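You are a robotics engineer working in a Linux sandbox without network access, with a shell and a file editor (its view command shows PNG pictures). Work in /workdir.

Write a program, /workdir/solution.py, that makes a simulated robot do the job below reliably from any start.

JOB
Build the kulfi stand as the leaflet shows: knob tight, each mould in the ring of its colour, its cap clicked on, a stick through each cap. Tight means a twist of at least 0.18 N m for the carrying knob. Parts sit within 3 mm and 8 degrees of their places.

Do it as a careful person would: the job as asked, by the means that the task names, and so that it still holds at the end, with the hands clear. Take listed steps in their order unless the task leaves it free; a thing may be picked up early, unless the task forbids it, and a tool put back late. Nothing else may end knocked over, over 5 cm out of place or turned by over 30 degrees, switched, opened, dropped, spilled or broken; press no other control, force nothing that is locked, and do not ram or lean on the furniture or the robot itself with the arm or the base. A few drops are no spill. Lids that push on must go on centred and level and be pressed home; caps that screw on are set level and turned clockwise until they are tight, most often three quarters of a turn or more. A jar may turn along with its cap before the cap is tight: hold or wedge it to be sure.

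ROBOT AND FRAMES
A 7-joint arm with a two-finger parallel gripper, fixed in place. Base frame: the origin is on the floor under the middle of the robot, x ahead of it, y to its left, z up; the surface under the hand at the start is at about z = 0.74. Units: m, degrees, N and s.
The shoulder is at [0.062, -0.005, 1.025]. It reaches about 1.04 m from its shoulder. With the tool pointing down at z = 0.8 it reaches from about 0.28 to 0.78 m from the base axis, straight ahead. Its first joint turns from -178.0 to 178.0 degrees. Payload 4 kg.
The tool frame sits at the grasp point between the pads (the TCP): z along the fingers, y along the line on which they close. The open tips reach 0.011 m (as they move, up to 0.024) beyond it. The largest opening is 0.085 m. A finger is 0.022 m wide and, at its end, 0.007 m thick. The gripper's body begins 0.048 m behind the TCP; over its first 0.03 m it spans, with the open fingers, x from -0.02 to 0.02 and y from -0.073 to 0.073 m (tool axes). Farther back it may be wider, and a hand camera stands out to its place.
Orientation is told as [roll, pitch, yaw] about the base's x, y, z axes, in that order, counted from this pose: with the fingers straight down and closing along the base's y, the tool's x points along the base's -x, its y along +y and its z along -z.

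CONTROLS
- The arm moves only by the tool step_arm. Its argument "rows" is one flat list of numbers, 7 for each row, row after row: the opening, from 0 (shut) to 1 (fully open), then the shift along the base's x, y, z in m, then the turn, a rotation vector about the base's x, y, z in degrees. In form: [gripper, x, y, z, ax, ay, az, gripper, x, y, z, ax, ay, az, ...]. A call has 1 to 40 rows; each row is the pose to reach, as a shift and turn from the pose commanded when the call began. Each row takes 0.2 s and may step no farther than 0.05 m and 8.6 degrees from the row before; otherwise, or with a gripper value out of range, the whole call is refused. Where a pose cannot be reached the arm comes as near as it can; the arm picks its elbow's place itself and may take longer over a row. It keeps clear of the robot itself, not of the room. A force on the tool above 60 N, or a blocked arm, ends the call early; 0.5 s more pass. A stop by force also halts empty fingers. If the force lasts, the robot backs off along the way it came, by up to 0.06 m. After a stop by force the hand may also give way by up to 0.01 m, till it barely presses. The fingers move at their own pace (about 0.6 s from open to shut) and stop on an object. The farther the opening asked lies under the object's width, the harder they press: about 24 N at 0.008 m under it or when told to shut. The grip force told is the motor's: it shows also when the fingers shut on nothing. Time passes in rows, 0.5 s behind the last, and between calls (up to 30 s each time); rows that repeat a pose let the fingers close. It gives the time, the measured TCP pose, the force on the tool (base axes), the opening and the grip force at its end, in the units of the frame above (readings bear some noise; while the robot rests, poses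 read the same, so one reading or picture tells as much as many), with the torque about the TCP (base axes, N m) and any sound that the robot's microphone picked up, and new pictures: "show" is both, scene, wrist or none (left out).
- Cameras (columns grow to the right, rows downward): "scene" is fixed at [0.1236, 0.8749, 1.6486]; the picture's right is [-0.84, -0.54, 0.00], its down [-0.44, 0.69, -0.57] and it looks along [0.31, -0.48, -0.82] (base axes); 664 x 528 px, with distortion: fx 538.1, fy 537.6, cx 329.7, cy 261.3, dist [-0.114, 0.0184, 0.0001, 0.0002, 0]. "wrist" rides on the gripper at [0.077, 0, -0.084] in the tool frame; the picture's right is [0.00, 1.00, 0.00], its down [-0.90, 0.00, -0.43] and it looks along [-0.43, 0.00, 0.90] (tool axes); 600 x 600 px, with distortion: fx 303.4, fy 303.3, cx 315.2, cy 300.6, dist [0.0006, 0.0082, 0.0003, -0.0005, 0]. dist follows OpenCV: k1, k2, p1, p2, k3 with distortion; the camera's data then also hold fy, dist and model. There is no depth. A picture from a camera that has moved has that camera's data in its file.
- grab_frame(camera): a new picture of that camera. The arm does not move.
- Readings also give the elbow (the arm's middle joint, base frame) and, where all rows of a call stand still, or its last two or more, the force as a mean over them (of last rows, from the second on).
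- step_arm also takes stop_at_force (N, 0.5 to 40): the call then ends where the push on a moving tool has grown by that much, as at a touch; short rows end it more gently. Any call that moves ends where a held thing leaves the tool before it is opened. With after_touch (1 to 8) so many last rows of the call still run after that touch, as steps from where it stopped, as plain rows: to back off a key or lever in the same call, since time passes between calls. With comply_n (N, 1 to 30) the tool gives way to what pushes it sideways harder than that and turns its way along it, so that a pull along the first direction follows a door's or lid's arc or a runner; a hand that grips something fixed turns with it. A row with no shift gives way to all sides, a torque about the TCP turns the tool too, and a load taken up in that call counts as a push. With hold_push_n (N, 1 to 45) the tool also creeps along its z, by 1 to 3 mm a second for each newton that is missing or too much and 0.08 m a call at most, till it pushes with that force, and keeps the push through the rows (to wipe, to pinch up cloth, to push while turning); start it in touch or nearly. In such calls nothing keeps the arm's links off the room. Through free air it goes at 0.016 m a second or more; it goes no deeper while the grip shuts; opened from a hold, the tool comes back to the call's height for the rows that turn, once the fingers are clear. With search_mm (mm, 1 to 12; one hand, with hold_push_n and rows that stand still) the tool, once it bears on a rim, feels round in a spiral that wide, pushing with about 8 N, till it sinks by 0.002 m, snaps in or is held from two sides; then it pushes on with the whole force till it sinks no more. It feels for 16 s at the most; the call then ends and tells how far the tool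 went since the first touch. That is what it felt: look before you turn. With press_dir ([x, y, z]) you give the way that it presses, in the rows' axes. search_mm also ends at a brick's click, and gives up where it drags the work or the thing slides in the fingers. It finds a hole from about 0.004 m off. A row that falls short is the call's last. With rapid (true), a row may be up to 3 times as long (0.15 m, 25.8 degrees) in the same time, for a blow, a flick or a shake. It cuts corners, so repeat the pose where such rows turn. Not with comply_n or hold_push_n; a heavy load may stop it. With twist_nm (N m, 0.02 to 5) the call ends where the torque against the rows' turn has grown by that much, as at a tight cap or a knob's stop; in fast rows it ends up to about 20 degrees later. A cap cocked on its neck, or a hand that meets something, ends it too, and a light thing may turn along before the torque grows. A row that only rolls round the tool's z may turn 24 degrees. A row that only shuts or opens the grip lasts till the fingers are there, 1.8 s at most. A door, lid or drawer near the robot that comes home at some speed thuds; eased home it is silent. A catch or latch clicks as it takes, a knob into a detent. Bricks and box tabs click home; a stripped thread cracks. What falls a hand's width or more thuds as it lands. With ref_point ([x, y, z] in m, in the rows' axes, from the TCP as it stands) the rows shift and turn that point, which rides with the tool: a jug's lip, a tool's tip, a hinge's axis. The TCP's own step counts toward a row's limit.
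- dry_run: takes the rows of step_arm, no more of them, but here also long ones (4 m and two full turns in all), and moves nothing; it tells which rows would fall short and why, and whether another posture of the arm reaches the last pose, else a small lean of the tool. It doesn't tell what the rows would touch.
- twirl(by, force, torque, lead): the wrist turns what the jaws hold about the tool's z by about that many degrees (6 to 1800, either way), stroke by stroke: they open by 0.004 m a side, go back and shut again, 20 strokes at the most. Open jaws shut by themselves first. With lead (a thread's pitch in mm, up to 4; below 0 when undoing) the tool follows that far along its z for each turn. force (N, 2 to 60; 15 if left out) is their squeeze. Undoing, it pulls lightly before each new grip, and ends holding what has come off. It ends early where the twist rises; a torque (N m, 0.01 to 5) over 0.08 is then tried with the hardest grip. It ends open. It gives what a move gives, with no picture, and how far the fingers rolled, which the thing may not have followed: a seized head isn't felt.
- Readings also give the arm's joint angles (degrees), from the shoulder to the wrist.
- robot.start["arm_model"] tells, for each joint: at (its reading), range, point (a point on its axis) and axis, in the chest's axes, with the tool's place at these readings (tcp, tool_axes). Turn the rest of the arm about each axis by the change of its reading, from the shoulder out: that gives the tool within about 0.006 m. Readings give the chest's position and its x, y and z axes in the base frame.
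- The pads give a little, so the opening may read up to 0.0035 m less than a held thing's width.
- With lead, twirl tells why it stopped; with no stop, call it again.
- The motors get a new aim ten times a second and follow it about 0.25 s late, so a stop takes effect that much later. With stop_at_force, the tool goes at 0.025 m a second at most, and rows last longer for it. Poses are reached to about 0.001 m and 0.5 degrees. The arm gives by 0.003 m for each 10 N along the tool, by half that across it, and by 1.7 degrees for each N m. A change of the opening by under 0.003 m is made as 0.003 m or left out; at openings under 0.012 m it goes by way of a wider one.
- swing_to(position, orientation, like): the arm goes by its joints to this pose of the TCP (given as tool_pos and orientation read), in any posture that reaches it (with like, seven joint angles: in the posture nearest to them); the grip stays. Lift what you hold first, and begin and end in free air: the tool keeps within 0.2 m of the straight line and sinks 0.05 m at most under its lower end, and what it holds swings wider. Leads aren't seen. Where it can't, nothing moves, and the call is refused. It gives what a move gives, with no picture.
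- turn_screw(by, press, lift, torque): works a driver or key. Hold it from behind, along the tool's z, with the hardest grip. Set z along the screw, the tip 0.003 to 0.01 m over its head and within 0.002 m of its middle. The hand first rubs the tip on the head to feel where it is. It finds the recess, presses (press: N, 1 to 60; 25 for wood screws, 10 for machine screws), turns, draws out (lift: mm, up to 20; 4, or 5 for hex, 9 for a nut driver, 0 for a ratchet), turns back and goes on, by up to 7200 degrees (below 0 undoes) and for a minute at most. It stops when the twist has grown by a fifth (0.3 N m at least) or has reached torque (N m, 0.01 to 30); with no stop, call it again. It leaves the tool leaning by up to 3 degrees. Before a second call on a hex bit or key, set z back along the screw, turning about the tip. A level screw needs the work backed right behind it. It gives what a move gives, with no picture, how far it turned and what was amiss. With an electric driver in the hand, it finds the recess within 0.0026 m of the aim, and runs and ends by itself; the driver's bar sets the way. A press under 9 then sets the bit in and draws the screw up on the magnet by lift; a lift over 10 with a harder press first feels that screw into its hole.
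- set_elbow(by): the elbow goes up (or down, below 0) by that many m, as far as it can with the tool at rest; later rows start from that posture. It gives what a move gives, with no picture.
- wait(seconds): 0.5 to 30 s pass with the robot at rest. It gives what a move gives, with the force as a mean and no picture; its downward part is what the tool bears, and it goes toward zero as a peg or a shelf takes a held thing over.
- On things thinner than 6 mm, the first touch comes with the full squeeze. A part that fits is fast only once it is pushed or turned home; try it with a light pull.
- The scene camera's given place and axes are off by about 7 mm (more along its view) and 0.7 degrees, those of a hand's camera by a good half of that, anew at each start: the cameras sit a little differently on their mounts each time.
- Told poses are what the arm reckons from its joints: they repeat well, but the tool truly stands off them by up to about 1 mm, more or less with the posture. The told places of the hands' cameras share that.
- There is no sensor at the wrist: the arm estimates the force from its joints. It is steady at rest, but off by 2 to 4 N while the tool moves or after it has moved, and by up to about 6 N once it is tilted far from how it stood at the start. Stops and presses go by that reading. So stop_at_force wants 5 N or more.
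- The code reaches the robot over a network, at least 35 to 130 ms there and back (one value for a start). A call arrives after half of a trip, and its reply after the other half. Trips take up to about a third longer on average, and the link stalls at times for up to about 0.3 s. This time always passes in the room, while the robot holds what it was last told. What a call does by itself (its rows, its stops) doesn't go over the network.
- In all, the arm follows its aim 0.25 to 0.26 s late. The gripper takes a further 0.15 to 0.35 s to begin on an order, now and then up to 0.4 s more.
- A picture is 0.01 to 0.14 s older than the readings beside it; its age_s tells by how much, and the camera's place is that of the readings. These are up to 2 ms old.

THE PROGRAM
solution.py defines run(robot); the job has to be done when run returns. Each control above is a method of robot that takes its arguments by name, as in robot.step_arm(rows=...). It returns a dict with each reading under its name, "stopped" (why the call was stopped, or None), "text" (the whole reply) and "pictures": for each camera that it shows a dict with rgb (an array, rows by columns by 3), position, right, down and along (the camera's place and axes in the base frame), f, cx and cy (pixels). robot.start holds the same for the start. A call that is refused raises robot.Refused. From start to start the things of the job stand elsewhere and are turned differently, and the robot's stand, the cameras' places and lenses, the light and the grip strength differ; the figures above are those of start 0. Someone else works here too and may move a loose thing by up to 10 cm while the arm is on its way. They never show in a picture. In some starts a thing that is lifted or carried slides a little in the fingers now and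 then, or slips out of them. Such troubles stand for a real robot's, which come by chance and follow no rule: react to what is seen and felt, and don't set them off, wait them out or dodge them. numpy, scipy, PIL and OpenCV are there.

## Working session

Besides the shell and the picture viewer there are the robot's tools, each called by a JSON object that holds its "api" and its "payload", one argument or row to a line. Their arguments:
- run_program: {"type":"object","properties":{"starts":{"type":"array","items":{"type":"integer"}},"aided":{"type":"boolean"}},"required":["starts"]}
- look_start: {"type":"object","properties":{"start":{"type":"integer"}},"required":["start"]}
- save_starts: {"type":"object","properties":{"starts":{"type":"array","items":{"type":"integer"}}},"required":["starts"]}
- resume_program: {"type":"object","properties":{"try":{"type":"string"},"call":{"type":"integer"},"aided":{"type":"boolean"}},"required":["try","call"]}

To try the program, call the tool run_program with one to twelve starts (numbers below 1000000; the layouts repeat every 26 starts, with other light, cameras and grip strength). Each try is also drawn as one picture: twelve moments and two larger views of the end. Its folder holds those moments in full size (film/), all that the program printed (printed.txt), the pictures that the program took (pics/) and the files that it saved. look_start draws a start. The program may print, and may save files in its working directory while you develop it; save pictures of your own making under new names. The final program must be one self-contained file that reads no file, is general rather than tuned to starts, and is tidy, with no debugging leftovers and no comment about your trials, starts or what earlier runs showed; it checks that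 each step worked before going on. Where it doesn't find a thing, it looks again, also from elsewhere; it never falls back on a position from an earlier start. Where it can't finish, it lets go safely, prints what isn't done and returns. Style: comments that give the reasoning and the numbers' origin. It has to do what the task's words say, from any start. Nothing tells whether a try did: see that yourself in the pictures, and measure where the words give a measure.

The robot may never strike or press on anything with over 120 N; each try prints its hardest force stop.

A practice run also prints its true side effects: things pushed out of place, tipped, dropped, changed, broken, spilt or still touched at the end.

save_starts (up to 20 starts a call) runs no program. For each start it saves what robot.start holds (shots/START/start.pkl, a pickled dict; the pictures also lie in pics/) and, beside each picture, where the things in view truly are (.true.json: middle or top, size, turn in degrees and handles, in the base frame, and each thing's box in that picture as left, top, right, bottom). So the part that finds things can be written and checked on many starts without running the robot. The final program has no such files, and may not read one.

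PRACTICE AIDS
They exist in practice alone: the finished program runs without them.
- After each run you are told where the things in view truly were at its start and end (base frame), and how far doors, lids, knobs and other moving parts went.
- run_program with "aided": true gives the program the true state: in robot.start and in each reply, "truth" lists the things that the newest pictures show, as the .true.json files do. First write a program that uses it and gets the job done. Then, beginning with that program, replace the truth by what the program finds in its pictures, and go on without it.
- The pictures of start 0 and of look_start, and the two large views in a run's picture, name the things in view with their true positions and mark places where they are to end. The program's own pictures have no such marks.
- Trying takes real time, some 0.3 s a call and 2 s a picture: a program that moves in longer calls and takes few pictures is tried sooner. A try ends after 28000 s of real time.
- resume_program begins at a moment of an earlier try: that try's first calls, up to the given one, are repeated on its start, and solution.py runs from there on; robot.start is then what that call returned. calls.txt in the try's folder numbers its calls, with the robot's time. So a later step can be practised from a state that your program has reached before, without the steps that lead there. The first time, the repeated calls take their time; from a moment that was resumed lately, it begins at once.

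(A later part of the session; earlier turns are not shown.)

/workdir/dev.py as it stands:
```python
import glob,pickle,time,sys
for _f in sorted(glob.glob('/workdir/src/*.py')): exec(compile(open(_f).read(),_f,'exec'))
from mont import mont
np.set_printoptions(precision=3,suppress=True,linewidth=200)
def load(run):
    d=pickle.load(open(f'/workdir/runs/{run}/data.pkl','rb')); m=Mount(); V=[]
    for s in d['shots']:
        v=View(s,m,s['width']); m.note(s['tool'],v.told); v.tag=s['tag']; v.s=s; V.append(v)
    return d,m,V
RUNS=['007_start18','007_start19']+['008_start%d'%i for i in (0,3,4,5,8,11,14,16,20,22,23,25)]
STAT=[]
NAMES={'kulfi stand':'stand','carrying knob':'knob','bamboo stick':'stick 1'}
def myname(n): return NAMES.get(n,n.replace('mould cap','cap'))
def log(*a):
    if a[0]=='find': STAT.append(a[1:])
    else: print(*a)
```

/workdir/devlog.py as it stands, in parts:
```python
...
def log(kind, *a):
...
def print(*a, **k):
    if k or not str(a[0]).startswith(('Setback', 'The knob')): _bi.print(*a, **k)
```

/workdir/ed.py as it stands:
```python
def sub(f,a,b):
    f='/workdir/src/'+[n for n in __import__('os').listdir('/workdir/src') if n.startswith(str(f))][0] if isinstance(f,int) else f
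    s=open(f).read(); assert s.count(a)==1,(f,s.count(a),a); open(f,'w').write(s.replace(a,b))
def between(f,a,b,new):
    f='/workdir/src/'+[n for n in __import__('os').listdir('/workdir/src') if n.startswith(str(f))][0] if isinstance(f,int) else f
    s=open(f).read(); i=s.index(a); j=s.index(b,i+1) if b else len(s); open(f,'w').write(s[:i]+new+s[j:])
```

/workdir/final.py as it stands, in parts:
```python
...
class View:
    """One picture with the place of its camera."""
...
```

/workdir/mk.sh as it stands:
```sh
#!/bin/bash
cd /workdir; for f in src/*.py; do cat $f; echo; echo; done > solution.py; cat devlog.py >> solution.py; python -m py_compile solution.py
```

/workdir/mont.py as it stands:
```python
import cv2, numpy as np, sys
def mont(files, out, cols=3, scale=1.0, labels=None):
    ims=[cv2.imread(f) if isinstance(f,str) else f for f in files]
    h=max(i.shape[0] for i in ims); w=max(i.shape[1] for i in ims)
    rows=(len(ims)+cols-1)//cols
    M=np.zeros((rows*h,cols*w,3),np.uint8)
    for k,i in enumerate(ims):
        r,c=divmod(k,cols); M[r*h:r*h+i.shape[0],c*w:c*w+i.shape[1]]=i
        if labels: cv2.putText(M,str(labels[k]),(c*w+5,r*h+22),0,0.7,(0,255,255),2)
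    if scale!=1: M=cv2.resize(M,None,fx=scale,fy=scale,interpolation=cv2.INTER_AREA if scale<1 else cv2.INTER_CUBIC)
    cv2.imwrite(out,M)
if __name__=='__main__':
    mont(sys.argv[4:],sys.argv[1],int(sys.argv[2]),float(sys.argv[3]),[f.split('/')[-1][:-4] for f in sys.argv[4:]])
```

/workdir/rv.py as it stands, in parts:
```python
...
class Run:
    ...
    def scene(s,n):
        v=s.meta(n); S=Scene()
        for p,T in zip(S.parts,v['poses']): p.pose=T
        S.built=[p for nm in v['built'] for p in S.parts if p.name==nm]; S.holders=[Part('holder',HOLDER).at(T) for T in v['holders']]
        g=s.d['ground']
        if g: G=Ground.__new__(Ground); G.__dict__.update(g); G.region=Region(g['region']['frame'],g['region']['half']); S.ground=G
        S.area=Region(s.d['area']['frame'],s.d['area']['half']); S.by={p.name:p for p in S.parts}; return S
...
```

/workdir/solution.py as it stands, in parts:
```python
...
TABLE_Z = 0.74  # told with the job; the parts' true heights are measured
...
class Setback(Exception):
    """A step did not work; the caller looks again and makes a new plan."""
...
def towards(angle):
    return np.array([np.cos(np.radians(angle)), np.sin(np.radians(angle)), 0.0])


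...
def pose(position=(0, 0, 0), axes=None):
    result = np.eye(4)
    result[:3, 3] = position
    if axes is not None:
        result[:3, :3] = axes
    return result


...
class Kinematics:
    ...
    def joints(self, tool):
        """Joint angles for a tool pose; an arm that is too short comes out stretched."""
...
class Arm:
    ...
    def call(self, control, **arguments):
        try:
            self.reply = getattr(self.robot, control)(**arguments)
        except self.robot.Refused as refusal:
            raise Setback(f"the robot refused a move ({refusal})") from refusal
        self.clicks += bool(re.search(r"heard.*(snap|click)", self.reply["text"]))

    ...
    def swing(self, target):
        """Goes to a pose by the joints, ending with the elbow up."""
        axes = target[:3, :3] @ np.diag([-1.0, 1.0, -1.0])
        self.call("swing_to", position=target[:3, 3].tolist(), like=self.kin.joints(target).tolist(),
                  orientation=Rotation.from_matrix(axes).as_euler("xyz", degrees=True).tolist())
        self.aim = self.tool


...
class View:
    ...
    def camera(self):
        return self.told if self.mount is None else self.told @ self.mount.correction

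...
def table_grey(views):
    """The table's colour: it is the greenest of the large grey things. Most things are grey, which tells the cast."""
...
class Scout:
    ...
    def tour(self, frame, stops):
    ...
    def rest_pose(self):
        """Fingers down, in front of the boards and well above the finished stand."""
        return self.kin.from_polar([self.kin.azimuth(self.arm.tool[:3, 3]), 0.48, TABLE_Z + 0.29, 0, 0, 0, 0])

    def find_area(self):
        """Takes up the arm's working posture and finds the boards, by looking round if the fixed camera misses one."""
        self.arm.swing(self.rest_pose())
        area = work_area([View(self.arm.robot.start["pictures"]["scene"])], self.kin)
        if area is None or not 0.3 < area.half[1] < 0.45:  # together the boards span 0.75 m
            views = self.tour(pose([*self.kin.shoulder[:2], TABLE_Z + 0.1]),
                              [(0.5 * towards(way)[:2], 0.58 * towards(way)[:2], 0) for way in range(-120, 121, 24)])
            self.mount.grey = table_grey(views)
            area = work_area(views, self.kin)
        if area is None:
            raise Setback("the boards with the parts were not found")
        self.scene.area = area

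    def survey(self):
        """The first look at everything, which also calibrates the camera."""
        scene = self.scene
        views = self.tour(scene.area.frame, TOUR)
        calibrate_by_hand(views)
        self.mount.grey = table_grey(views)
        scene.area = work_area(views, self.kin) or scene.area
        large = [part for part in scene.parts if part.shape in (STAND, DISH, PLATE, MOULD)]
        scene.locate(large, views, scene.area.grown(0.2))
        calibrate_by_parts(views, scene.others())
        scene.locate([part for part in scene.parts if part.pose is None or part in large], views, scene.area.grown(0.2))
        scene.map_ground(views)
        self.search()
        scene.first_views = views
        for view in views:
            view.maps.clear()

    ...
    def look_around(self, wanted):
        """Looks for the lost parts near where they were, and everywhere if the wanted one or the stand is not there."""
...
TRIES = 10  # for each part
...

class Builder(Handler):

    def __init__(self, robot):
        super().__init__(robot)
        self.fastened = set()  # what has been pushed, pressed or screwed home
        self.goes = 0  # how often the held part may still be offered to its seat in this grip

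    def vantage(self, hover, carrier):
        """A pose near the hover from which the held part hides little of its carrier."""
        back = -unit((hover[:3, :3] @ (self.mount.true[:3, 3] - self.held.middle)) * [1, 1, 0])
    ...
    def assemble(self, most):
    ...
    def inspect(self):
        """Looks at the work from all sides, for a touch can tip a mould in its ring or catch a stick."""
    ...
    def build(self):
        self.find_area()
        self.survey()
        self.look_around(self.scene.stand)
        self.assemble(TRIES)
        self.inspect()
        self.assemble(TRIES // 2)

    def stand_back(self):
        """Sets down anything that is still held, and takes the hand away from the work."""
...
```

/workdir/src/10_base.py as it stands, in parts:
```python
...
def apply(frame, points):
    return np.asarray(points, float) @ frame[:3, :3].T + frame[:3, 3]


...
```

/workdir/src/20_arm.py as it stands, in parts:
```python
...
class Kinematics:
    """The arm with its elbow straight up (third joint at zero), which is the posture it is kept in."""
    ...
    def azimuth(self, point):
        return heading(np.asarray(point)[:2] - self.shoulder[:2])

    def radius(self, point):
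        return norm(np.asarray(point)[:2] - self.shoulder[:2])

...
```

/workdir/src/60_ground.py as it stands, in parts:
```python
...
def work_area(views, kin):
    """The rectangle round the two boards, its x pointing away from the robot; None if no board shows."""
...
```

View /workdir/v/a.png

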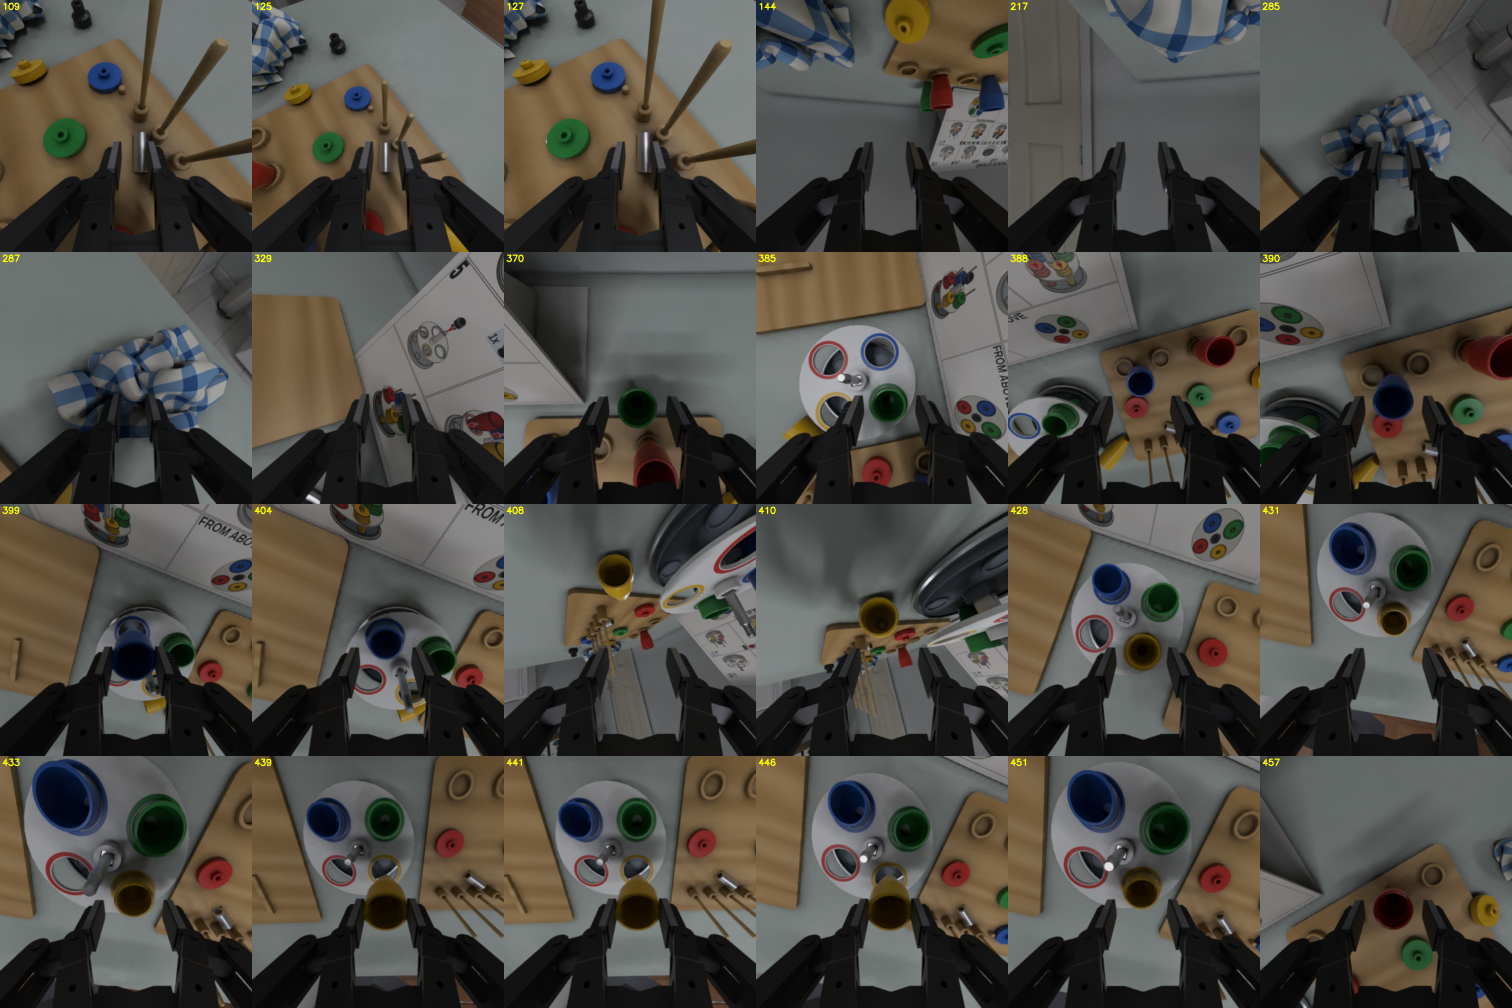

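```bash
cd /workdir && cat src/55_search.py; cat rv.py; cat res3.py | cut -c1-220
```

```text
# ---------------------------------------------------------------- finding parts

PROBES = 48  # edge points in a template
SLANT_STEP = 4.0  # degrees between templates


@functools.cache
def templates(shape):
    """Edge points (from the middle) and tangents of the round pieces, for each angle between axis and sight.

    Also how much each template counts: one with more edges explains more of a picture.
    """
    rows, lengths = [], []
    for slant in np.radians(np.arange(SLANT_STEP / 2, 180, SLANT_STEP)):
        eye = shape.middle + 0.3 * np.array([np.sin(slant), 0, np.cos(slant)])
        points, across = shape.edges(eye, round_only=True)
        chosen = np.linspace(0, len(points) - 1, PROBES).astype(int)
        rows.append([points[chosen] - shape.middle, unit(np.cross(across, points - eye))[chosen]])
        lengths.append(len(points))
    return np.array(rows, np.float32), np.array(lengths) / max(lengths)


def template_scores(part, views, middles, axes, slack):
    """For many guesses at once: how far the share of edges that are met within slack lies above chance."""
    table, worth = templates(part.shape)
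    hits, counts = np.zeros(len(middles)), np.zeros(len(middles))
    for view, first in itertools.product(views, range(0, len(middles), 2000)):
        places = apply(inverse(view.camera), middles[first:first + 2000])
        shown = np.flatnonzero(pick(open_sight(view), view.pixels(places)) * (norm(places) < view.range))
        places, up = places[shown], axes[first + shown] @ view.camera[:3, :3]
        side = unit(np.cross(places, up))
        slants = (np.degrees(np.arccos(np.clip(-(unit(places) * up).sum(1), -0.9999, 1))) / SLANT_STEP).astype(int)
        frames = np.stack([np.cross(side, up), side, up], 1).astype(np.float32)
        points, tangents = (table[slants] @ frames[:, None]).swapaxes(0, 1)
        points += places[:, None].astype(np.float32)
        pixels = view.pixels(points)
        along = tangents[..., :2] * points[..., 2:] - points[..., :2] * tangents[..., 2:]
        ways = np.round(np.arctan2(along[..., 0], -along[..., 1]) * (EDGE_WAYS / np.pi)).astype(int) % EDGE_WAYS
        cell = cells(view.rgb, pixels)
        allowed = 1.2 + slack * view.focal[0] / places[:, 2:]
        hit = np.maximum(1 - (edge_gaps(view)[(ways, *cell)] / (4 * allowed)) ** 2, 0)
        if part.plain:
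            hit *= np.where(paint_gaps(view, part.paints[0])[cell] < allowed + 1, 1, 0.3)
        seen = open_sight(view)[cell]
        hits[first + shown] += ((hit - CHANCE) * seen).sum(1) * worth[slants]
        counts[first + shown] += seen.sum(1)
    return hits / np.maximum(counts + 0.3 * PROBES, 1.8 * PROBES)  # one view alone proves little


def resting_axes(shape):
    """Where a loose part's axis may point: it stands, is propped on an edge, is upside down or lies."""
    def cone(tilt, count):
        return [turn(towards(way), tilt) @ Z for way in np.arange(count) * 360 / count]
    if shape is STICK:
        return [Z] + cone(90, 90)[:45]
    if shape is SPACER:
        return [Z] + cone(90, 20)[:10]
    if shape.radius > 50 * MM:
        return [Z] + (cone(9, 6) + cone(20, 10) if shape is not STAND else [])
    return [Z, -Z] + (cone(22, 6) + cone(160, 6) + cone(90, 12) if shape is CAP else cone(85, 20))


def likely_places(part, views, places):
    """Those of the places where most views that look there show the part's paints."""
    votes, counts = np.zeros(len(places)), np.zeros(len(places))
    for view in views:
        local = apply(inverse(view.camera), places).astype(np.float32)
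        cell = cells(view.rgb, view.pixels(local))
        seen = open_sight(view)[cell] * (norm(local) < view.range)
        near = [paint_gaps(view, paint)[cell] * local[:, 2] / view.focal[0] < part.paint_gap for paint in part.paints]
        votes += seen * (np.mean(near, axis=0) > 0.7)
        counts += seen
    return places[(votes >= 2) & (votes > 0.6 * counts)]


def vacant(places, others):
    """Which places no known part takes up. A stick is so thin that guesses 1 cm off may still mean that stick."""
    free = np.ones(len(places), bool)
    for other in others:
        free &= other.shape.distance(apply(inverse(other.pose), places)) > (10 if other.shape is STICK else 2) * MM
    return free


def strongest(middles, scores, count, apart):
    """Indices of the best guesses that lie apart from each other."""
    left, chosen = np.argsort(-scores), []
    while len(left) and len(chosen) < count:
        chosen.append(left[0])
        left = left[norm(middles[left] - middles[left[0]]) > apart]
    return chosen


def resting_guesses(part, views, region, step, axes, highest):
    """Middles and axes for every likely place and way of resting, with the underside between the table and highest."""
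    shape = part.shape
    axes = np.array(resting_axes(shape) if axes is None else axes)
    depths = -((shape.surface - shape.middle) @ np.c_[norm(axes[:, :2]), 0 * axes[:, 2], axes[:, 2]].T).min(0)
    levels = np.arange(TABLE_Z + depths.min(), highest + depths.max(), 5 * MM)
    resting = (levels[:, None] - depths > TABLE_Z - 3 * MM) & (levels[:, None] - depths < highest)
    for z, fitting in zip(levels[resting.any(1)], resting[resting.any(1)]):
        places = likely_places(part, views, region.grid(step, z).reshape(-1, 3))
        yield np.repeat(places, fitting.sum(), axis=0), np.tile(axes[fitting], (len(places), 1))


@cached
def wood_lines(view):
    """Straight edges of something wooden, each as the rays to its two ends, in the camera's frame."""
    red = np.uint8(np.clip(150 * balanced(view)[..., 0], 0, 255))
    blue = np.uint8(np.clip(200 * balanced(view)[..., 2], 0, 255))
    found = [cv2.createLineSegmentDetector().detect(image)[0] for image in (red, blue)]
    ends = np.vstack([np.zeros((1, 2, 2))] + [lines.reshape(-1, 2, 2) for lines in found if lines is not None])
    lens = np.array([[view.focal[0], 0, view.centre[0]], [0, view.focal[1], view.centre[1]], [0, 0, 1]])
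    rays = unit(np.insert(cv2.undistortPoints(ends.reshape(-1, 1, 2), lens, view.dist).reshape(-1, 2, 2), 2, 1, axis=2))
    return rays[(norm(ends[:, 0] - ends[:, 1]) > 20) & (pick(paint_gaps(view, "wood"), ends.mean(1)) < 3)]


def line_guesses(views, region):
    """Middles and axes for a stick at any slant and height: where a line of one view meets a line of another."""
    for first, second in itertools.permutations(views, 2):
        rays, others = (wood_lines(view) @ view.camera[:3, :3].T for view in (first, second))
        normals = np.cross(others[:, 0], others[:, 1])
        depths = normals @ (second.eye - first.eye) / (rays @ normals.T + 1e-12)
        a, b = np.moveaxis(first.eye + depths[..., None] * rays[:, :, None], 1, 0)
        cosines = np.einsum("ijk,jek->ije", unit((a + b) / 2 - second.eye), others)
        meet = ((cosines.min(2) > (others[:, 0] * others[:, 1]).sum(1)) & (norm(a - b) < 1.1 * STICK.height)
                & (np.abs(a[..., 2] - TABLE_Z - 0.09) < 0.095) & region.holds(a))
        for end, way in ((a[meet], unit(b - a)[meet]), (b[meet], unit(a - b)[meet])):
            yield end + STICK.height / 2 * way, way * np.where(way[:, 2:] < 0, -1, 1)


def rough_poses(part, views, region, others, count, axes=None, highest=TABLE_Z + 20 * MM, before=()):
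    """The best guesses at the part's pose: all are scored, then the best are jittered and scored ever more strictly.

    Edges of the boards look much like a fallen stick, so for that, what the views before its fall show does not count.
    """
    shape, rng = part.shape, np.random.default_rng(0)
    step = 6 * MM if shape.radius > 50 * MM else 4 * MM if part.plain else 3 * MM
    fallen_stick = shape is STICK and axes is None
    guesses = [*resting_guesses(part, views, region, step, axes, highest), *line_guesses(views * fallen_stick, region)]
    middles, ups = map(np.vstack, zip(*guesses))
    scores = template_scores(part, views, middles, ups, step)
    kept = np.flatnonzero(scores > 0.03)
    kept = kept[vacant(middles[kept], others) & ~region.barred(middles[kept])]
    middles, ups, scores = middles[kept], ups[kept], scores[kept]
    if fallen_stick:
        scores -= np.maximum(template_scores(part, before, middles, ups, step), 0) * (ups[:, 2] < 0.97)
    chosen = strongest(middles, scores, 8 * count + 8, 1.2 * step)
    middles, ups, scores = middles[chosen], ups[chosen], scores[chosen]
    for size in step * np.array([0.8, 0.6, 0.45, 0.3, 0.2]) if chosen else ():
        jitter = rng.normal(0, 0.7 * size, (2, len(middles), 60, 3)) * (np.arange(60) > 0)[:, None]
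        middles, ups = middles[:, None] + jitter[0], unit(ups[:, None] + 1.5 * jitter[1] / shape.bound)
        scores = template_scores(part, views, middles.reshape(-1, 3), ups.reshape(-1, 3), size).reshape(-1, 60)
        best = np.arange(len(scores)), scores.argmax(1)
        middles, ups, scores = middles[best], ups[best], scores[best] * vacant(middles[best], others)
    return [(pose(middles[i] - shape.height / 2 * ups[i], shortest_turn(Z, ups[i])), scores[i])
            for i in strongest(middles, scores, count, 12 * MM)]


class Region:
    """A rectangle of the table: a level frame, the half sizes along its x and y, and a test for what is left out."""

    def __init__(self, frame, half, barred=lambda point: np.False_):
        self.frame, self.half, self.barred = frame, np.array(half), barred

    def grid(self, step, z):
        x, y = np.meshgrid(*[np.arange(-half, half + step / 2, step) for half in self.half], indexing="ij")
        return apply(self.frame, np.stack([x, y, np.full_like(x, z - self.frame[2, 3])], -1))

    def holds(self, point):
        return (np.abs(apply(inverse(self.frame), point)[..., :2]) < self.half).all(-1) & ~self.barred(point)

    def grown(self, by):
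        return Region(self.frame, self.half + by)


def best_spin(part, views, others):
    """The pose turned about its axis so that square sides, dimples and coloured rings lie where they show."""
    def score(frame):
        matches = [Match.of_part(part.at(frame), view, 2, others) for view in views]
        return sum((match.support(1.2) - CHANCE).sum() for match in matches)

    def turned(frame, angles):
        return [frame @ pose(axes=turn(Z, angle)) for angle in angles]

    best = max(turned(part.pose, range(0, 90, 4)), key=score)
    if part.shape is PLATE:
        best = max(turned(best, range(0, 360, 90)), key=lambda frame: paint_share(part.at(frame), views, others))
    return best


def paint_share(part, views, others=()):
    """How much of what should have the part's paint does."""
    if part.shape is PLATE:
        patches = [(colour, loop(24.7 * MM, 5 * MM, False, np.array(at) * MM)[0])
                   for colour, at in zip(COLOURS, RING_PLACES)]
    elif part.shape is SPACER:  # its side mirrors what is around, but its ends are grey
        patches = [("grey", loop(7.2 * MM, SPACER.height * (part.pose[2, 2] > 0), False)[0])]
    elif part.shape is STAND:
        patches = [("grey", loop(50 * MM, 10 * MM, False)[0])]
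    else:
        patches = [(part.paints[-1], part.shape.middle + 0.75 * (part.shape.surface[::5] - part.shape.middle))]
    found = [np.zeros(0)]
    for view, (paint, points) in itertools.product(views, patches):
        points = apply(part.pose, points)
        found.append(pick(paint_gaps(view, paint), view.project(points[in_sight(view, points, others)])) <= 1)
    return np.concatenate(found).sum() / (sum(map(len, found)) + 1)


def showing(part, views, count=6):
    """The nearest views that show some of the part."""
    points = apply(part.pose, part.shape.surface[::len(part.shape.surface) // 30])
    views = [view for view in views
             if norm(view.eye - part.middle) < view.range and in_sight(view, points).mean() > 0.3]
    return sorted(views, key=lambda view: norm(view.eye - part.middle))[:count]


def settle(part, views, others):
    """The close fit of a loose part. What is nearly level is taken as level, unless a tilt fits clearly better."""
    spin = 4 * part.shape.keyed
    if stands_in_holder(part):
        part = part.at(pose([*part.middle[:2], BOARD_Z]))
        part = Fit(part, views, (4, 4, 0, 0, 0, 0), [*others, holder_of(part)], wide=True).part
        return Fit(part, views, (2, 2, 0.3, 1, 1, 0), [*others, holder_of(part)])
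    free = track(part, views, (3, 3, 3, 4, 4, spin), (3, 3, 3, 6, 6, spin), others, axes=part.pose[:3, :3])
    lying = abs(free.part.tilt - 90) < 3.5  # a stick with one end on a board slopes by more
    if 30 < free.part.tilt < 150 and not lying:
        return free
    axis = free.pose[:3, 2]
    level = turned_about(free.pose, free.part.middle, shortest_turn(axis, unit(axis * (1 - Z if lying else Z))))
    flat = Fit(part.at(level), views, (3, 3, 3, 0, 0, 4 if lying else spin), others)
    return flat if flat.support > free.support - 0.04 else free


def hole_brightness(cap, views):
    """How bright the pictures are at the upper end of the cap's hole, which ought to be dark."""
    end = apply(cap.pose, (CAP.height if cap.tilt < 90 else CAP.hollow[1]) * Z)
    return np.mean([sample(smooth(view), view.project(end)).max() for view in views])


def holds_up(fit, views, others):
    """Real parts have over half of their edges met, and most of their paint. A half-hidden one has to fit better."""
    return (fit.seen > 0.75 and fit.support > (0.45 if fit.seen > 1.3 else 0.58)
            and paint_share(fit.part, views, others) > 0.55)


def find(part, views, region, others, **search):
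    """The pose of the best guess that holds up in a close fit, or None."""
    for frame, score in rough_poses(part, views, region, others, 4, **search):
        guess = part.at(frame)
        near = showing(guess, views)
        if score < 0.1 or len(near) < 2:
            continue
        guesses = [guess]
        if part.shape.keyed:
            guess = Fit(guess, near, (3, 3, 3, 3, 3, 0), others).part
            guesses = [guess.at(best_spin(guess, near[:4], others))]
        elif part.shape is CAP:  # its body, 11 mm high, looks much the same either way up
            guesses.append(guess.at(frame @ pose(11 * MM * Z, turn(X, 180))))
        fit = min((settle(guess, near, others) for guess in guesses), key=lambda fit: hole_brightness(fit.part, near))
        log('find', part.name, score, fit.support, paint_share(fit.part, near, others), fit.seen, fit.part)
        if holds_up(fit, near, others) and vacant([fit.part.middle], others)[0]:
            return fit.pose
    return None


def find_on_carrier(part, views, others):
    """The pose of a part that was let go over its seat, and has slid home or caught on a gate; or None."""
    fits = []
    for height in (0, *part.gates):
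        guess = part.at(shifted(seat_of(part), height * Z))
        near = showing(guess, views, 4)
        if len(near) > 1:
            guess = guess.at(best_spin(guess, near, others)) if part.shape.keyed else guess
            fit = track(guess, near, (1, 1, 1, 1, 1, 3 * part.shape.keyed), (1.5, 1.5, 3, 4, 4, 0), others)
            fits += [fit] * bool(holds_up(fit, near, others))
    return max(fits, key=lambda fit: fit.support).pose if fits else None
from dev import *
from t2 import overlay
class Run:
    def __init__(s,name):
        s.dir=sorted(glob.glob(f'/workdir/runs/{name}' if '_' in name else f'/workdir/runs/*_start{name}'))[-1]; s.d=d=pickle.load(open(s.dir+'/dev.pkl','rb')); s.m=Mount(); s.m.__dict__.update(d['mount']); s.K=Kinematics(d['start']); s.V={}
    def meta(s,n): return [v for v in s.d['views'] if v['n']==n][0]
    def view(s,n):
        if n not in s.V:
            v=s.meta(n); s.V[n]=View(v|dict(rgb=cv2.imread(sorted(glob.glob(s.dir+'/pics/*_wrist.png'),key=lambda f:int(f.split('/')[-1].split('_')[0]))[n-1-max(w['n'] for w in s.d['views'] if w['n']<1000)])[...,::-1]),s.m,v['width'])
        return s.V[n]
    def scene(s,n):
        v=s.meta(n); S=Scene()
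        for p,T in zip(S.parts,v['poses']): p.pose=T
        S.built=[p for nm in v['built'] for p in S.parts if p.name==nm]; S.holders=[Part('holder',HOLDER).at(T) for T in v['holders']]
        g=s.d['ground']
        if g: G=Ground.__new__(Ground); G.__dict__.update(g); G.region=Region(g['region']['frame'],g['region']['half']); S.ground=G
        S.area=Region(s.d['area']['frame'],s.d['area']['half']); S.by={p.name:p for p in S.parts}; return S
    def draw(s,n,size=600,centre=None,half=None,kinds=None,dots=True):
        v=s.view(n); by={p.name:p for p in parts_of_the_job()}; sn=[x for x in s.d['snaps'] if x[1]==n and (kinds is None or x[0] in kinds)]
        if half is None: c,h=np.array([300,300.]),300
        else:
            c3=apply(sn[-1][3],by[sn[-1][2]].shape.middle if centre is None else np.array(centre)*MM); c=v.project(c3); h=half*MM*v.focal[0]/norm(c3-v.eye)
        k=size/2/h; M=np.array([[k,0,size/2-k*c[0]],[0,k,size/2-k*c[1]]]); im=cv2.warpAffine(v.rgb[...,::-1].copy(),M,(size,size),flags=cv2.INTER_CUBIC)
        im=cv2.convertScaleAbs(im,alpha=235/max(np.percentile(im,97),30))
        for j,(kind,_,name,T) in enumerate(sn if dots else []):
            p,a=by[name].shape.edges(apply(inverse(T),v.eye))
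            for q in v.project(apply(T,p))*k+M[:,2]:
                if np.isfinite(q).all() and abs(q).max()<9999: cv2.circle(im,(int(q[0]*16),int(q[1]*16)),16,(255,0,255) if kind=='held' else (0,255,0),-1,cv2.LINE_AA,4)
        cv2.putText(im,str(n),(5,20),0,.6,(0,255,255),2); return im
if __name__=='__main__':
    R=Run(sys.argv[1]); ns=sys.argv[2:]; mont([R.draw(int(n),600 if len(ns)<3 else 480) for n in ns],'v/a.png',min(3,len(ns)))
"""python res3.py RUN:CALL:'names':maxtries ... : a harness for several resumes, told apart by the chest's place."""
import pickle,sys,base64,zlib,os,glob
L=[]
for a in sys.argv[1:]:
    run,call,names,most=a.split(':'); call=int(call)
    d=pickle.load(open(f'runs/{run}/dev.pkl','rb')); v=[v for v in d['views'] if v['call']<=call and not v['held']][-1]
    d['start'].pop('truth',None)
    t=[l for l in open(f'runs/{run}/calls.txt')]
    L.append(dict(d,views=None,snaps=None,v=v,names=names.split(','),most=int(most))); print(run,'resume at call',v['call'])
blob=base64.b64encode(zlib.compress(pickle.dumps(L)))
os.system('./mk.sh')
open('solution.py','a').write(f'''
import base64, zlib
_L = pickle.loads(zlib.decompress(base64.b64decode({blob!r})))
def _build(self):
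    d, v, S = _D, _D['v'], self.scene
    self.mount.__dict__.update(d['mount']); self.arm.opening = min(self.arm.width, .085)
    for p, T in zip(S.parts, v['poses']): p.pose = T
    S.built = [p for nm in v['built'] for p in S.parts if p.name == nm]; S.holders = [Part('holder', HOLDER).at(T) for T in v['holders']]
    self.fastened = set(p for p in S.built if p.shape in (KNOB, CAP)); S.lost = dict.fromkeys(p for p in S.parts if p.pose is None)
    S.area = Region(d['area']['frame'], d['area']['half']); S.checked = set(S.loose())
    g = d['ground']; G = S.ground = Ground.__new__(Ground); G.__dict__.update(g); G.region = Region(g['region']['frame'], g['region']['half'])
    if 'leaflet' not in g:
        c = np.zeros_like(G.bare); c[G.cell(G.clutter)] = True
        G.leaflet = ndimage.binary_erosion(ndimage.binary_opening(c, np.ones((21, 21))), iterations=3)
    for p in S.lost:
        T = [t for t in v['truth'] or [] if p.name.startswith(_N.get(t['name'], t['name'].replace('mould cap', 'cap'))) and ('stick' not in p.name or t['tilt'] > 10)]
        if T: S.lost[p] = np.array(T[0]['centre'])
    nxt = self.next_part
    def only(tries, most):
        if all(any(p.name == n for p in S.built) for n in d['names']) or self.held is None and sum(tries.values()) > d['most']: return None
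        want = [p for p in S.parts if p.name in d['names'] and p not in S.built]
        return nxt(tries, most) if self.held else want[0]
    self.next_part = only; self.assemble(TRIES)
Builder.build = _build
_run2 = run
def run(robot):
    global _D
    r = robot.step_arm(rows=[min(robot.start['width'] / .085, 1), 0, 0, 0, 0, 0, 0], show='wrist')
    _D = min(_L, key=lambda d: norm(np.subtract(d['v']['position'], r['pictures']['wrist']['position'])))
    robot.start = dict(_D['start'], **r); _run2(robot)
''')
```

```bash
cd /workdir && export OMP_NUM_THREADS=1 OPENBLAS_NUM_THREADS=1 && cat > t76.py <<'E'
from dev import *
for i in range(26):
    st=pickle.load(open(f'shots/{i}/start.pkl','rb')); K=Kinematics(st)
    a=work_area([View(st['pictures']['scene'])],K)
    c=apply(a.frame,[[x*a.half[0],y*a.half[1],0] for x in (-1,1) for y in (-1,1)])
    az=[K.azimuth(p) for p in c]
    print(i,'hand %.0f r %.2f z %.2f'%(K.azimuth(st['tool_pos']),K.radius(st['tool_pos']),st['tool_pos'][2]),'area %.0f (%.0f..%.0f)'%(K.azimuth(a.frame[:3,3]),min(az),max(az)),a.half)
E
python t76.py; cat ed.py
```

```text
0 hand 32 r 0.49 z 1.07 area 26 (-15..59) [0.168 0.38 ]
1 hand 54 r 0.42 z 1.09 area 17 (-28..54) [0.16  0.375]
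2 hand 53 r 0.45 z 1.01 area 22 (-22..57) [0.16  0.375]
3 hand -117 r 0.40 z 1.06 area -67 (-110..-33) [0.163 0.38 ]
4 hand 43 r 0.41 z 1.02 area 20 (-24..56) [0.168 0.382]
5 hand -50 r 0.41 z 1.07 area -49 (-90..-7) [0.17  0.398]
6 hand -21 r 0.48 z 1.05 area 22 (-19..56) [0.162 0.377]
7 hand 39 r 0.50 z 1.06 area 24 (-12..55) [0.165 0.375]
8 hand 27 r 0.44 z 1.06 area 16 (-28..53) [0.16  0.375]
9 hand 49 r 0.42 z 1.09 area 27 (-13..59) [0.168 0.383]
10 hand -41 r 0.40 z 1.08 area 24 (-18..57) [0.16 0.37]
11 hand 53 r 0.42 z 1.06 area 29 (-7..58) [0.165 0.392]
12 hand -43 r 0.41 z 0.99 area 21 (-23..56) [0.163 0.388]
13 hand -1 r 0.37 z 1.06 area 17 (-24..50) [0.146 0.391]
14 hand -31 r 0.49 z 1.04 area -38 (-85..3) [0.195 0.414]
15 hand 43 r 0.41 z 1.09 area 22 (-18..56) [0.165 0.38 ]
16 hand -33 r 0.43 z 1.09 area 28 (-12..60) [0.162 0.373]
17 hand 4 r 0.43 z 1.00 area 23 (-18..56) [0.165 0.373]
18 hand -14 r 0.42 z 1.03 area 22 (-22..57) [0.165 0.382]
19 hand -23 r 0.40 z 1.09 area 27 (-12..59) [0.17  0.383]
20 hand -92 r 0.44 z 1.04 area -63 (-102..-32) [0.165 0.374]
21 hand -73 r 0.44 z 1.02 area -63 (-104..-31) [0.16  0.373]
22 hand -44 r 0.44 z 1.01 area 13 (-27..49) [0.162 0.37 ]
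23 hand -27 r 0.49 z 1.05 area 19 (-27..56) [0.162 0.375]
24 hand -68 r 0.43 z 1.01 area -68 (-102..-37) [0.15  0.336]
25 hand -12 r 0.44 z 0.99 area 6 (-36..49) [0.159 0.388]
def sub(f,a,b):
    f='/workdir/src/'+[n for n in __import__('os').listdir('/workdir/src') if n.startswith(str(f))][0] if isinstance(f,int) else f
    s=open(f).read(); assert s.count(a)==1,(f,s.count(a),a); open(f,'w').write(s.replace(a,b))
def between(f,a,b,new):
    f='/workdir/src/'+[n for n in __import__('os').listdir('/workdir/src') if n.startswith(str(f))][0] if isinstance(f,int) else f
    s=open(f).read(); i=s.index(a); j=s.index(b,i+1) if b else len(s); open(f,'w').write(s[:i]+new+s[j:])
```

```bash
cd /workdir && export OMP_NUM_THREADS=1 OPENBLAS_NUM_THREADS=1 && cat > e.py <<'E'
from ed import *
between(80,'    def find_area(self):','    def survey(self):','''    def find_area(self):
        """Takes up the working posture and finds the boards, by looking round if one is hidden from the fixed camera."""
        self.arm.swing(self.rest_pose())
        area, views = work_area([View(self.arm.robot.start["pictures"]["scene"])], self.kin), []
        middle = 0 if area is None else self.kin.azimuth(area.frame[:3, 3])
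        for ways in (middle + np.arange(-40, 41, 20), np.arange(-90, 91, 20)):  # farther round stands the robot's mast
            if area is None or not 0.3 < area.half[1] < 0.45:  # together the boards span 0.75 m
                stops = [(0.5 * towards(way)[:2], 0.58 * towards(way)[:2], 0) for way in np.clip(ways, -90, 90)]
                views += self.tour(pose([*self.kin.shoulder[:2], TABLE_Z + 0.1]), stops)
                self.mount.grey = table_grey(views)
                area = work_area(views, self.kin)
        if area is None:
            raise Setback("the boards with the parts were not found")
        self.scene.area = area

''')
sub(20,'''        """Goes to a pose by the joints, ending with the elbow up."""
        axes = target[:3, :3] @ np.diag([-1.0, 1.0, -1.0])
        self.call("swing_to", position=target[:3, 3].tolist(), like=self.kin.joints(target).tolist(),
                  orientation=Rotation.from_matrix(axes).as_euler("xyz", degrees=True).tolist())
''','''        """Goes to a pose by the joints, ending with the elbow up. Where that is refused, it stays astray for now."""
        axes = target[:3, :3] @ np.diag([-1.0, 1.0, -1.0])
        with contextlib.suppress(Setback):
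            self.call("swing_to", position=target[:3, 3].tolist(), like=self.kin.joints(target).tolist(),
                      orientation=Rotation.from_matrix(axes).as_euler("xyz", degrees=True).tolist())
''')
sub(90,'''        self.find_area()
        self.survey()
        self.look_around(self.scene.stand)
        log('surveyed')
        self.assemble(TRIES)
        log('final look')
        self.inspect()
''','''        insist(self.find_area)
        insist(self.survey)
        insist(self.look_around, self.scene.stand)
        log('surveyed')
        self.assemble(TRIES)
        log('final look')
        insist(self.inspect)
''')
sub(90,'''class Builder(Handler):
''','''def insist(step, *arguments):
    """Begins a round of looking again, twice at most, if it is cut short."""
    for _ in range(2):
        with contextlib.suppress(Setback):
            return step(*arguments)
    return step(*arguments)


class Builder(Handler):
''')
E
python e.py && ./mk.sh && cat >> solution.py <<'E'
_np = Builder.next_part
def _x(self, tries, most):
    sp = self.scene.parts[3]
    if tries[sp] > 5 or sp in self.scene.built: raise RuntimeError('dev stop')
    return _np(self, tries, most)
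Builder.next_part = _x
E
cat src/58_calib.py; cat src/44_hand.py
```

```text
# ---------------------------------------------------------------- calibrating the wrist camera

# The open hand's outline as the camera sees it, for the finger on the +y side: each edge's two ends in the
# tool's frame (mm) and the way out across it. Pad's back edge, tip, flank and corner, finger's back, palm.
HAND_EDGES = (((-11, 42.6, -24), (-11, 42.6, 4), -X), ((-6, 42.6, 10.75), (5, 42.6, 10.75), Z),
              ((11, 48.97, 1), (11, 48.97, 4.5), Y), ((9.5, 44, 9.22), (9.5, 48, 9.22), Z),
              ((8.3, 55.05, -18), (8.3, 55.05, -8), Y), ((10.8, 9, -49.18), (10.8, 13.5, -49.18), Z))
MOUNT_SPREAD = np.array([4, 4, 4, 0.4, 0.4, 0.4])  # mm and degrees, as told


def calibrate_by_hand(views):
    """The mount is told some 4 mm off, and the parts fit to 0.5 mm: the hand's outline shows where it truly is."""
    mount, view = views[0].mount, copy.copy(views[0])
    view.rgb, view.maps = np.percentile([view.rgb for view in views], 70, axis=0), {}  # only the hand stays dark
    sides = list(itertools.product(HAND_EDGES, ((1, 1, 1), (1, -1, 1))))
    points = np.vstack([np.linspace(a, b, 8) * side * MM for (a, b, _), side in sides])
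    across = np.repeat([out * side for (_, _, out), side in sides], 8, axis=0)
    brightness = smooth(view).max(2)
    dark = brightness < 0.68 * np.median(brightness[300:450, 250:380])  # against the gap between the fingers
    outside = gaps(dark) - gaps(~dark)

    def tool_with(values):
        mount.correction = small_pose(values * MOUNT_SPREAD)
        return view.tool

    def off_outline(values):
        return sample(outside, view.project(apply(tool_with(values), points)))

    values = np.zeros(6)
    for _ in range(10):
        slopes = np.array([off_outline(values + 0.1 * step) - off_outline(values) for step in np.eye(6)[:3]]) / 0.1
        values[:3] -= np.linalg.lstsq(slopes.T, off_outline(values), rcond=None)[0]
    for reach in (3, 2, 1.5):
        match = Match(view, tool_with(values), points, across, reach)
        values = gauss_newton(lambda x: match.misses(tool_with(x)),
                              lambda x: 0.25 * match.trust(tool_with(x), reach), values)
    tool_with(values)


def calibrate_by_parts(views, parts):
    """Turns the mount about the TCP, which the hand has fixed, until all views agree on the parts' poses."""
    mount = views[0].mount
    start = mount.true

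    def poses(values):
        mount.correction = inverse(mount.told) @ pose(axes=turn(values[:3] * MOUNT_SPREAD[3:], 1)) @ start
        return [part.pose @ pose(3 * MM * shift) for part, shift in zip(parts, values[3:].reshape(-1, 3))]

    values = np.zeros(3 + 3 * len(parts))
    for reach in (5, 4, 3, 2, 1.5):
        groups = [[Match.of_part(part.at(frame), view, reach, [other for other in parts if other is not part])
                   for view in showing(part, views)] for part, frame in zip(parts, poses(values))]
        values = gauss_newton(
            lambda x: np.concatenate([m.misses(frame) for group, frame in zip(groups, poses(x)) for m in group]),
            lambda x: np.concatenate([m.trust(frame, reach) for group, frame in zip(groups, poses(x)) for m in group]),
            values)
    for part, frame in zip(parts, poses(values)):
        part.pose = frame
# ---------------------------------------------------------------- the hand

FAR = 20 * MM  # room that is ample


def link_end(width):
    """A finger swings on a 57.5 mm link; this is the link's run along the tool's y and z."""
    out = width / 2 - 5.65 * MM
    return np.array([out, np.sqrt((57.5 * MM) ** 2 - out ** 2)])


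def fingertip(width):
    """How far the tips reach beyond the TCP: 11 mm when open, 24 mm when nearly shut."""
    return link_end(width)[1] - 33 * MM


class Hand:
    """The gripper at one opening, with camera and wrist, as boxes with rounded edges in the tool's frame."""

    def __init__(self, width):
        self.boxes = []
        half, tip = width / 2 / MM, fingertip(width) / MM
        self.tips = np.array([[0, half + 3.6, tip], [0, -half - 3.6, tip]]) * MM
        pivot = np.array([13.2, -77.5])
        knuckle = pivot + link_end(width) / MM
        swing = heading(link_end(width)) - heading(link_end(0.0853))
        crank = [30.6, -83.5] + 31.7 * towards(swing - 6.8)[:2]
        for a, b, half_x, half_y in (((half + 3.6, tip - 37.5), (half + 3.6, tip), 11, 3.6),  # pad
                                     ((half + 9, tip - 38), (half + 5.5, tip - 5), 8, 4.5),  # its back
                                     ((half + 9, tip - 36), (half + 30, tip - 52), 13.5, 8),  # finger joint
                                     (pivot, knuckle + 6 * unit(knuckle - pivot), 19.5, 6.5),  # inner link
                                     (crank + [0, -6], (half + 25.5, tip - 51), 13.5, 7)):  # outer link
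            for side in (1, -1):
                self.add_bar([0, side * a[0], a[1]], [0, side * b[0], b[1]], half_x, half_y, rounding=3)
        self.fingers = len(self.boxes)
        self.add_bar([0, 0, -48], [0, 0, -70], 16, 22, rounding=3)  # palm
        self.add_bar([0, 0, -66], [0, 0, -90], 31, 40, rounding=5)  # its shoulders
        self.add_bar([0, 0, -66], [0, 0, -180], 38, 43, rounding=25)  # gripper's body
        self.add_bar([0, 0, -120], [0, 0, -360], 47, 47, rounding=45)  # wrist
        self.add_bar([77, 0, -83], [91, 0, -112], 18, 18, rounding=4)  # camera, with room for its mount's error
        self.add_bar([30, 0, -122], [85, 0, -100], 9, 12)  # its bracket
        self.add_bar([30, 0, -157], [82, 0, -157], 24, 50, rounding=12)  # housing above the camera
        self.add_bar([-30, 0, -127], [-63, 0, -127], 22, 20)  # plug opposite
        signs = np.array(list(itertools.product((-1, 1), repeat=3)))
        self.corners = np.array([apply(frame, signs * (half - 0.3 * rounding)) for frame, half, rounding in self.boxes])

    def add_bar(self, a, b, half_x, half_y, rounding=0):
        a, b = np.array(a) * MM, np.array(b) * MM
        along = unit(b - a)
        x = X if a[0] == b[0] else cross(Y, along)
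        frame = pose((a + b) / 2, np.array([x, cross(along, x), along]).T)
        self.boxes.append((frame, np.array([half_x * MM, half_y * MM, norm(b - a) / 2]), rounding * MM))

    def distances(self, points):
        """For each box, its distance from the nearest of the points: below zero if one is inside, FAR at most."""
        result = np.full(len(self.boxes), FAR)
        points = points[within(points, self.corners.reshape(-1, 3), FAR)]
        for index, (frame, half, rounding) in enumerate(self.boxes if len(points) else ()):
            near = points[within(points, self.corners[index], FAR + 0.3 * rounding)]
            if len(near):
                over = np.abs((near - frame[:3, 3]) @ frame[:3, :3]) - (half - rounding)
                result[index] = (norm(np.maximum(over, 0)) + np.minimum(over.max(1), 0)).min() - rounding
        return np.minimum(result, FAR)


def within(points, corners, margin):
    return ((points > corners.min(0) - margin) & (points < corners.max(0) + margin)).all(1)


@functools.lru_cache(64)
def hand_at(width):
    return Hand(width)
```

{"api": "run_program", "payload": {
  "starts": [157,161],
  "aided": true
}}

```text
start 157: the program ran to its end; ended at 295 s after 115 calls; force stops 0; side effects: none; picture: runs/045_start157/film.png
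truly, at the start (base frame, m): kulfi stand middle [0.646, 0.208, 0.806], turned -89.0 degrees; drip dish middle [0.704, 0.415, 0.759], turned -91.0 degrees; holder plate middle [0.518, 0.573, 0.764], turned 87.0 degrees; spacer tube middle [0.544, -0.104, 0.771], turned -9.0 degrees; red mould middle [0.715, -0.083, 0.786], turned -90.0 degrees; bamboo stick middle [0.53, 0.057, 0.812], turned -90.0 degrees; yellow mould middle [0.666, 0.053, 0.786], turned 119.0 degrees; bamboo stick middle [0.53, 0.022, 0.812], turned -90.0 degrees; green mould middle [0.666, -0.155, 0.786], turned -180.0 degrees; bamboo stick middle [0.53, -0.013, 0.812], turned -90.0 degrees; blue mould middle [0.715, -0.013, 0.786], turned -90.0 degrees; bamboo stick middle [0.53, -0.048, 0.812], turned -90.0 degrees; carrying knob middle [0.495, -0.165, 0.766], turned 64.0 degrees; red mould cap middle [0.598, 0.051, 0.76], turned -179.0 degrees; yellow mould cap middle [0.794, -0.114, 0.75], turned -10.0 degrees; green mould cap middle [0.63, -0.013, 0.76], turned -90.0 degrees
truly, at the end (base frame, m): kulfi stand middle [0.646, 0.208, 0.806], turned -89.0 degrees; drip dish middle [0.647, 0.208, 0.759], turned 91.0 degrees; holder plate middle [0.646, 0.208, 0.807], turned -88.0 degrees; spacer tube middle [0.646, 0.209, 0.838], turned 74.0 degrees; red mould middle [0.715, -0.083, 0.786], turned -90.0 degrees; bamboo stick middle [0.53, 0.057, 0.812], turned -90.0 degrees; yellow mould middle [0.666, 0.053, 0.786], turned 119.0 degrees; bamboo stick middle [0.53, 0.022, 0.812], turned -90.0 degrees; green mould middle [0.666, -0.155, 0.786], turned -180.0 degrees; bamboo stick middle [0.53, -0.013, 0.812], turned -90.0 degrees; blue mould middle [0.715, -0.013, 0.786], turned -90.0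 degrees; bamboo stick middle [0.529, -0.048, 0.813], turned -90.0 degrees; carrying knob middle [0.495, -0.165, 0.766], turned 64.0 degrees; red mould cap middle [0.598, 0.051, 0.76], turned -179.0 degrees; yellow mould cap middle [0.794, -0.114, 0.75], turned -10.0 degrees; green mould cap middle [0.63, -0.013, 0.76], turned -90.0 degrees
Stopped: RuntimeError('dev stop').
Not done: knob, blue mould, green mould, yellow mould, red mould, blue cap, green cap, yellow cap, red cap, stick for the blue cap, stick for the green cap, stick for the yellow cap, stick for the red cap.

start 161: the program ran to its end; ended at 288 s after 102 calls; force stops 0; side effects: none; picture: runs/045_start161/film.png
truly, at the start (base frame, m): kulfi stand middle [0.491, -0.477, 0.806], turned -135.0 degrees; drip dish middle [0.682, -0.374, 0.759], turned -135.0 degrees; holder plate middle [0.626, -0.169, 0.767], turned -137.0 degrees; spacer tube middle [0.287, -0.58, 0.771], turned 16.0 degrees; red mould middle [0.341, -0.741, 0.786], turned -135.0 degrees; bamboo stick middle [0.309, -0.511, 0.812], turned -135.0 degrees; yellow mould middle [0.366, -0.462, 0.758], turned 170.0 degrees; bamboo stick middle [0.284, -0.536, 0.812], turned -135.0 degrees; green mould middle [0.397, -0.775, 0.776], turned -13.0 degrees; bamboo stick middle [0.259, -0.561, 0.812], turned -135.0 degrees; blue mould middle [0.41, -0.651, 0.786], turned -83.0 degrees; bamboo stick middle [0.235, -0.586, 0.812], turned -135.0 degrees; carrying knob middle [0.06, -0.728, 0.756], turned 162.0 degrees; red mould cap middle [0.38, -0.582, 0.76], turned -135.0 degrees; yellow mould cap middle [0.196, -0.761, 0.758], turned -151.0 degrees; green mould cap middle [0.283, -0.668, 0.76], turned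 140.0 degrees
truly, at the end (base frame, m): kulfi stand middle [0.491, -0.477, 0.806], turned -135.0 degrees; drip dish middle [0.492, -0.477, 0.759], turned 45.0 degrees; holder plate middle [0.491, -0.477, 0.807], turned -135.0 degrees; spacer tube middle [0.492, -0.477, 0.838], turned -46.0 degrees; red mould middle [0.341, -0.741, 0.786], turned -135.0 degrees; bamboo stick middle [0.309, -0.511, 0.812], turned -135.0 degrees; yellow mould middle [0.366, -0.462, 0.758], turned 170.0 degrees; bamboo stick middle [0.284, -0.536, 0.812], turned -135.0 degrees; green mould middle [0.397, -0.775, 0.776], turned -13.0 degrees; bamboo stick middle [0.259, -0.561, 0.812], turned -135.0 degrees; blue mould middle [0.41, -0.651, 0.786], turned -83.0 degrees; bamboo stick middle [0.235, -0.586, 0.812], turned -135.0 degrees; carrying knob middle [0.06, -0.728, 0.756], turned 162.0 degrees; red mould cap middle [0.38, -0.582, 0.76], turned -135.0 degrees; yellow mould cap middle [0.196, -0.761, 0.758], turned -151.0 degrees; green mould cap middle [0.283, -0.668, 0.76], turned 140.0 degrees
Stopped: RuntimeError('dev stop').
Not done: knob, blue mould, green mould, yellow mould, red mould, blue cap, green cap, yellow cap, red cap, stick for the blue cap, stick for the green cap, stick for the yellow cap, stick for the red cap.
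```

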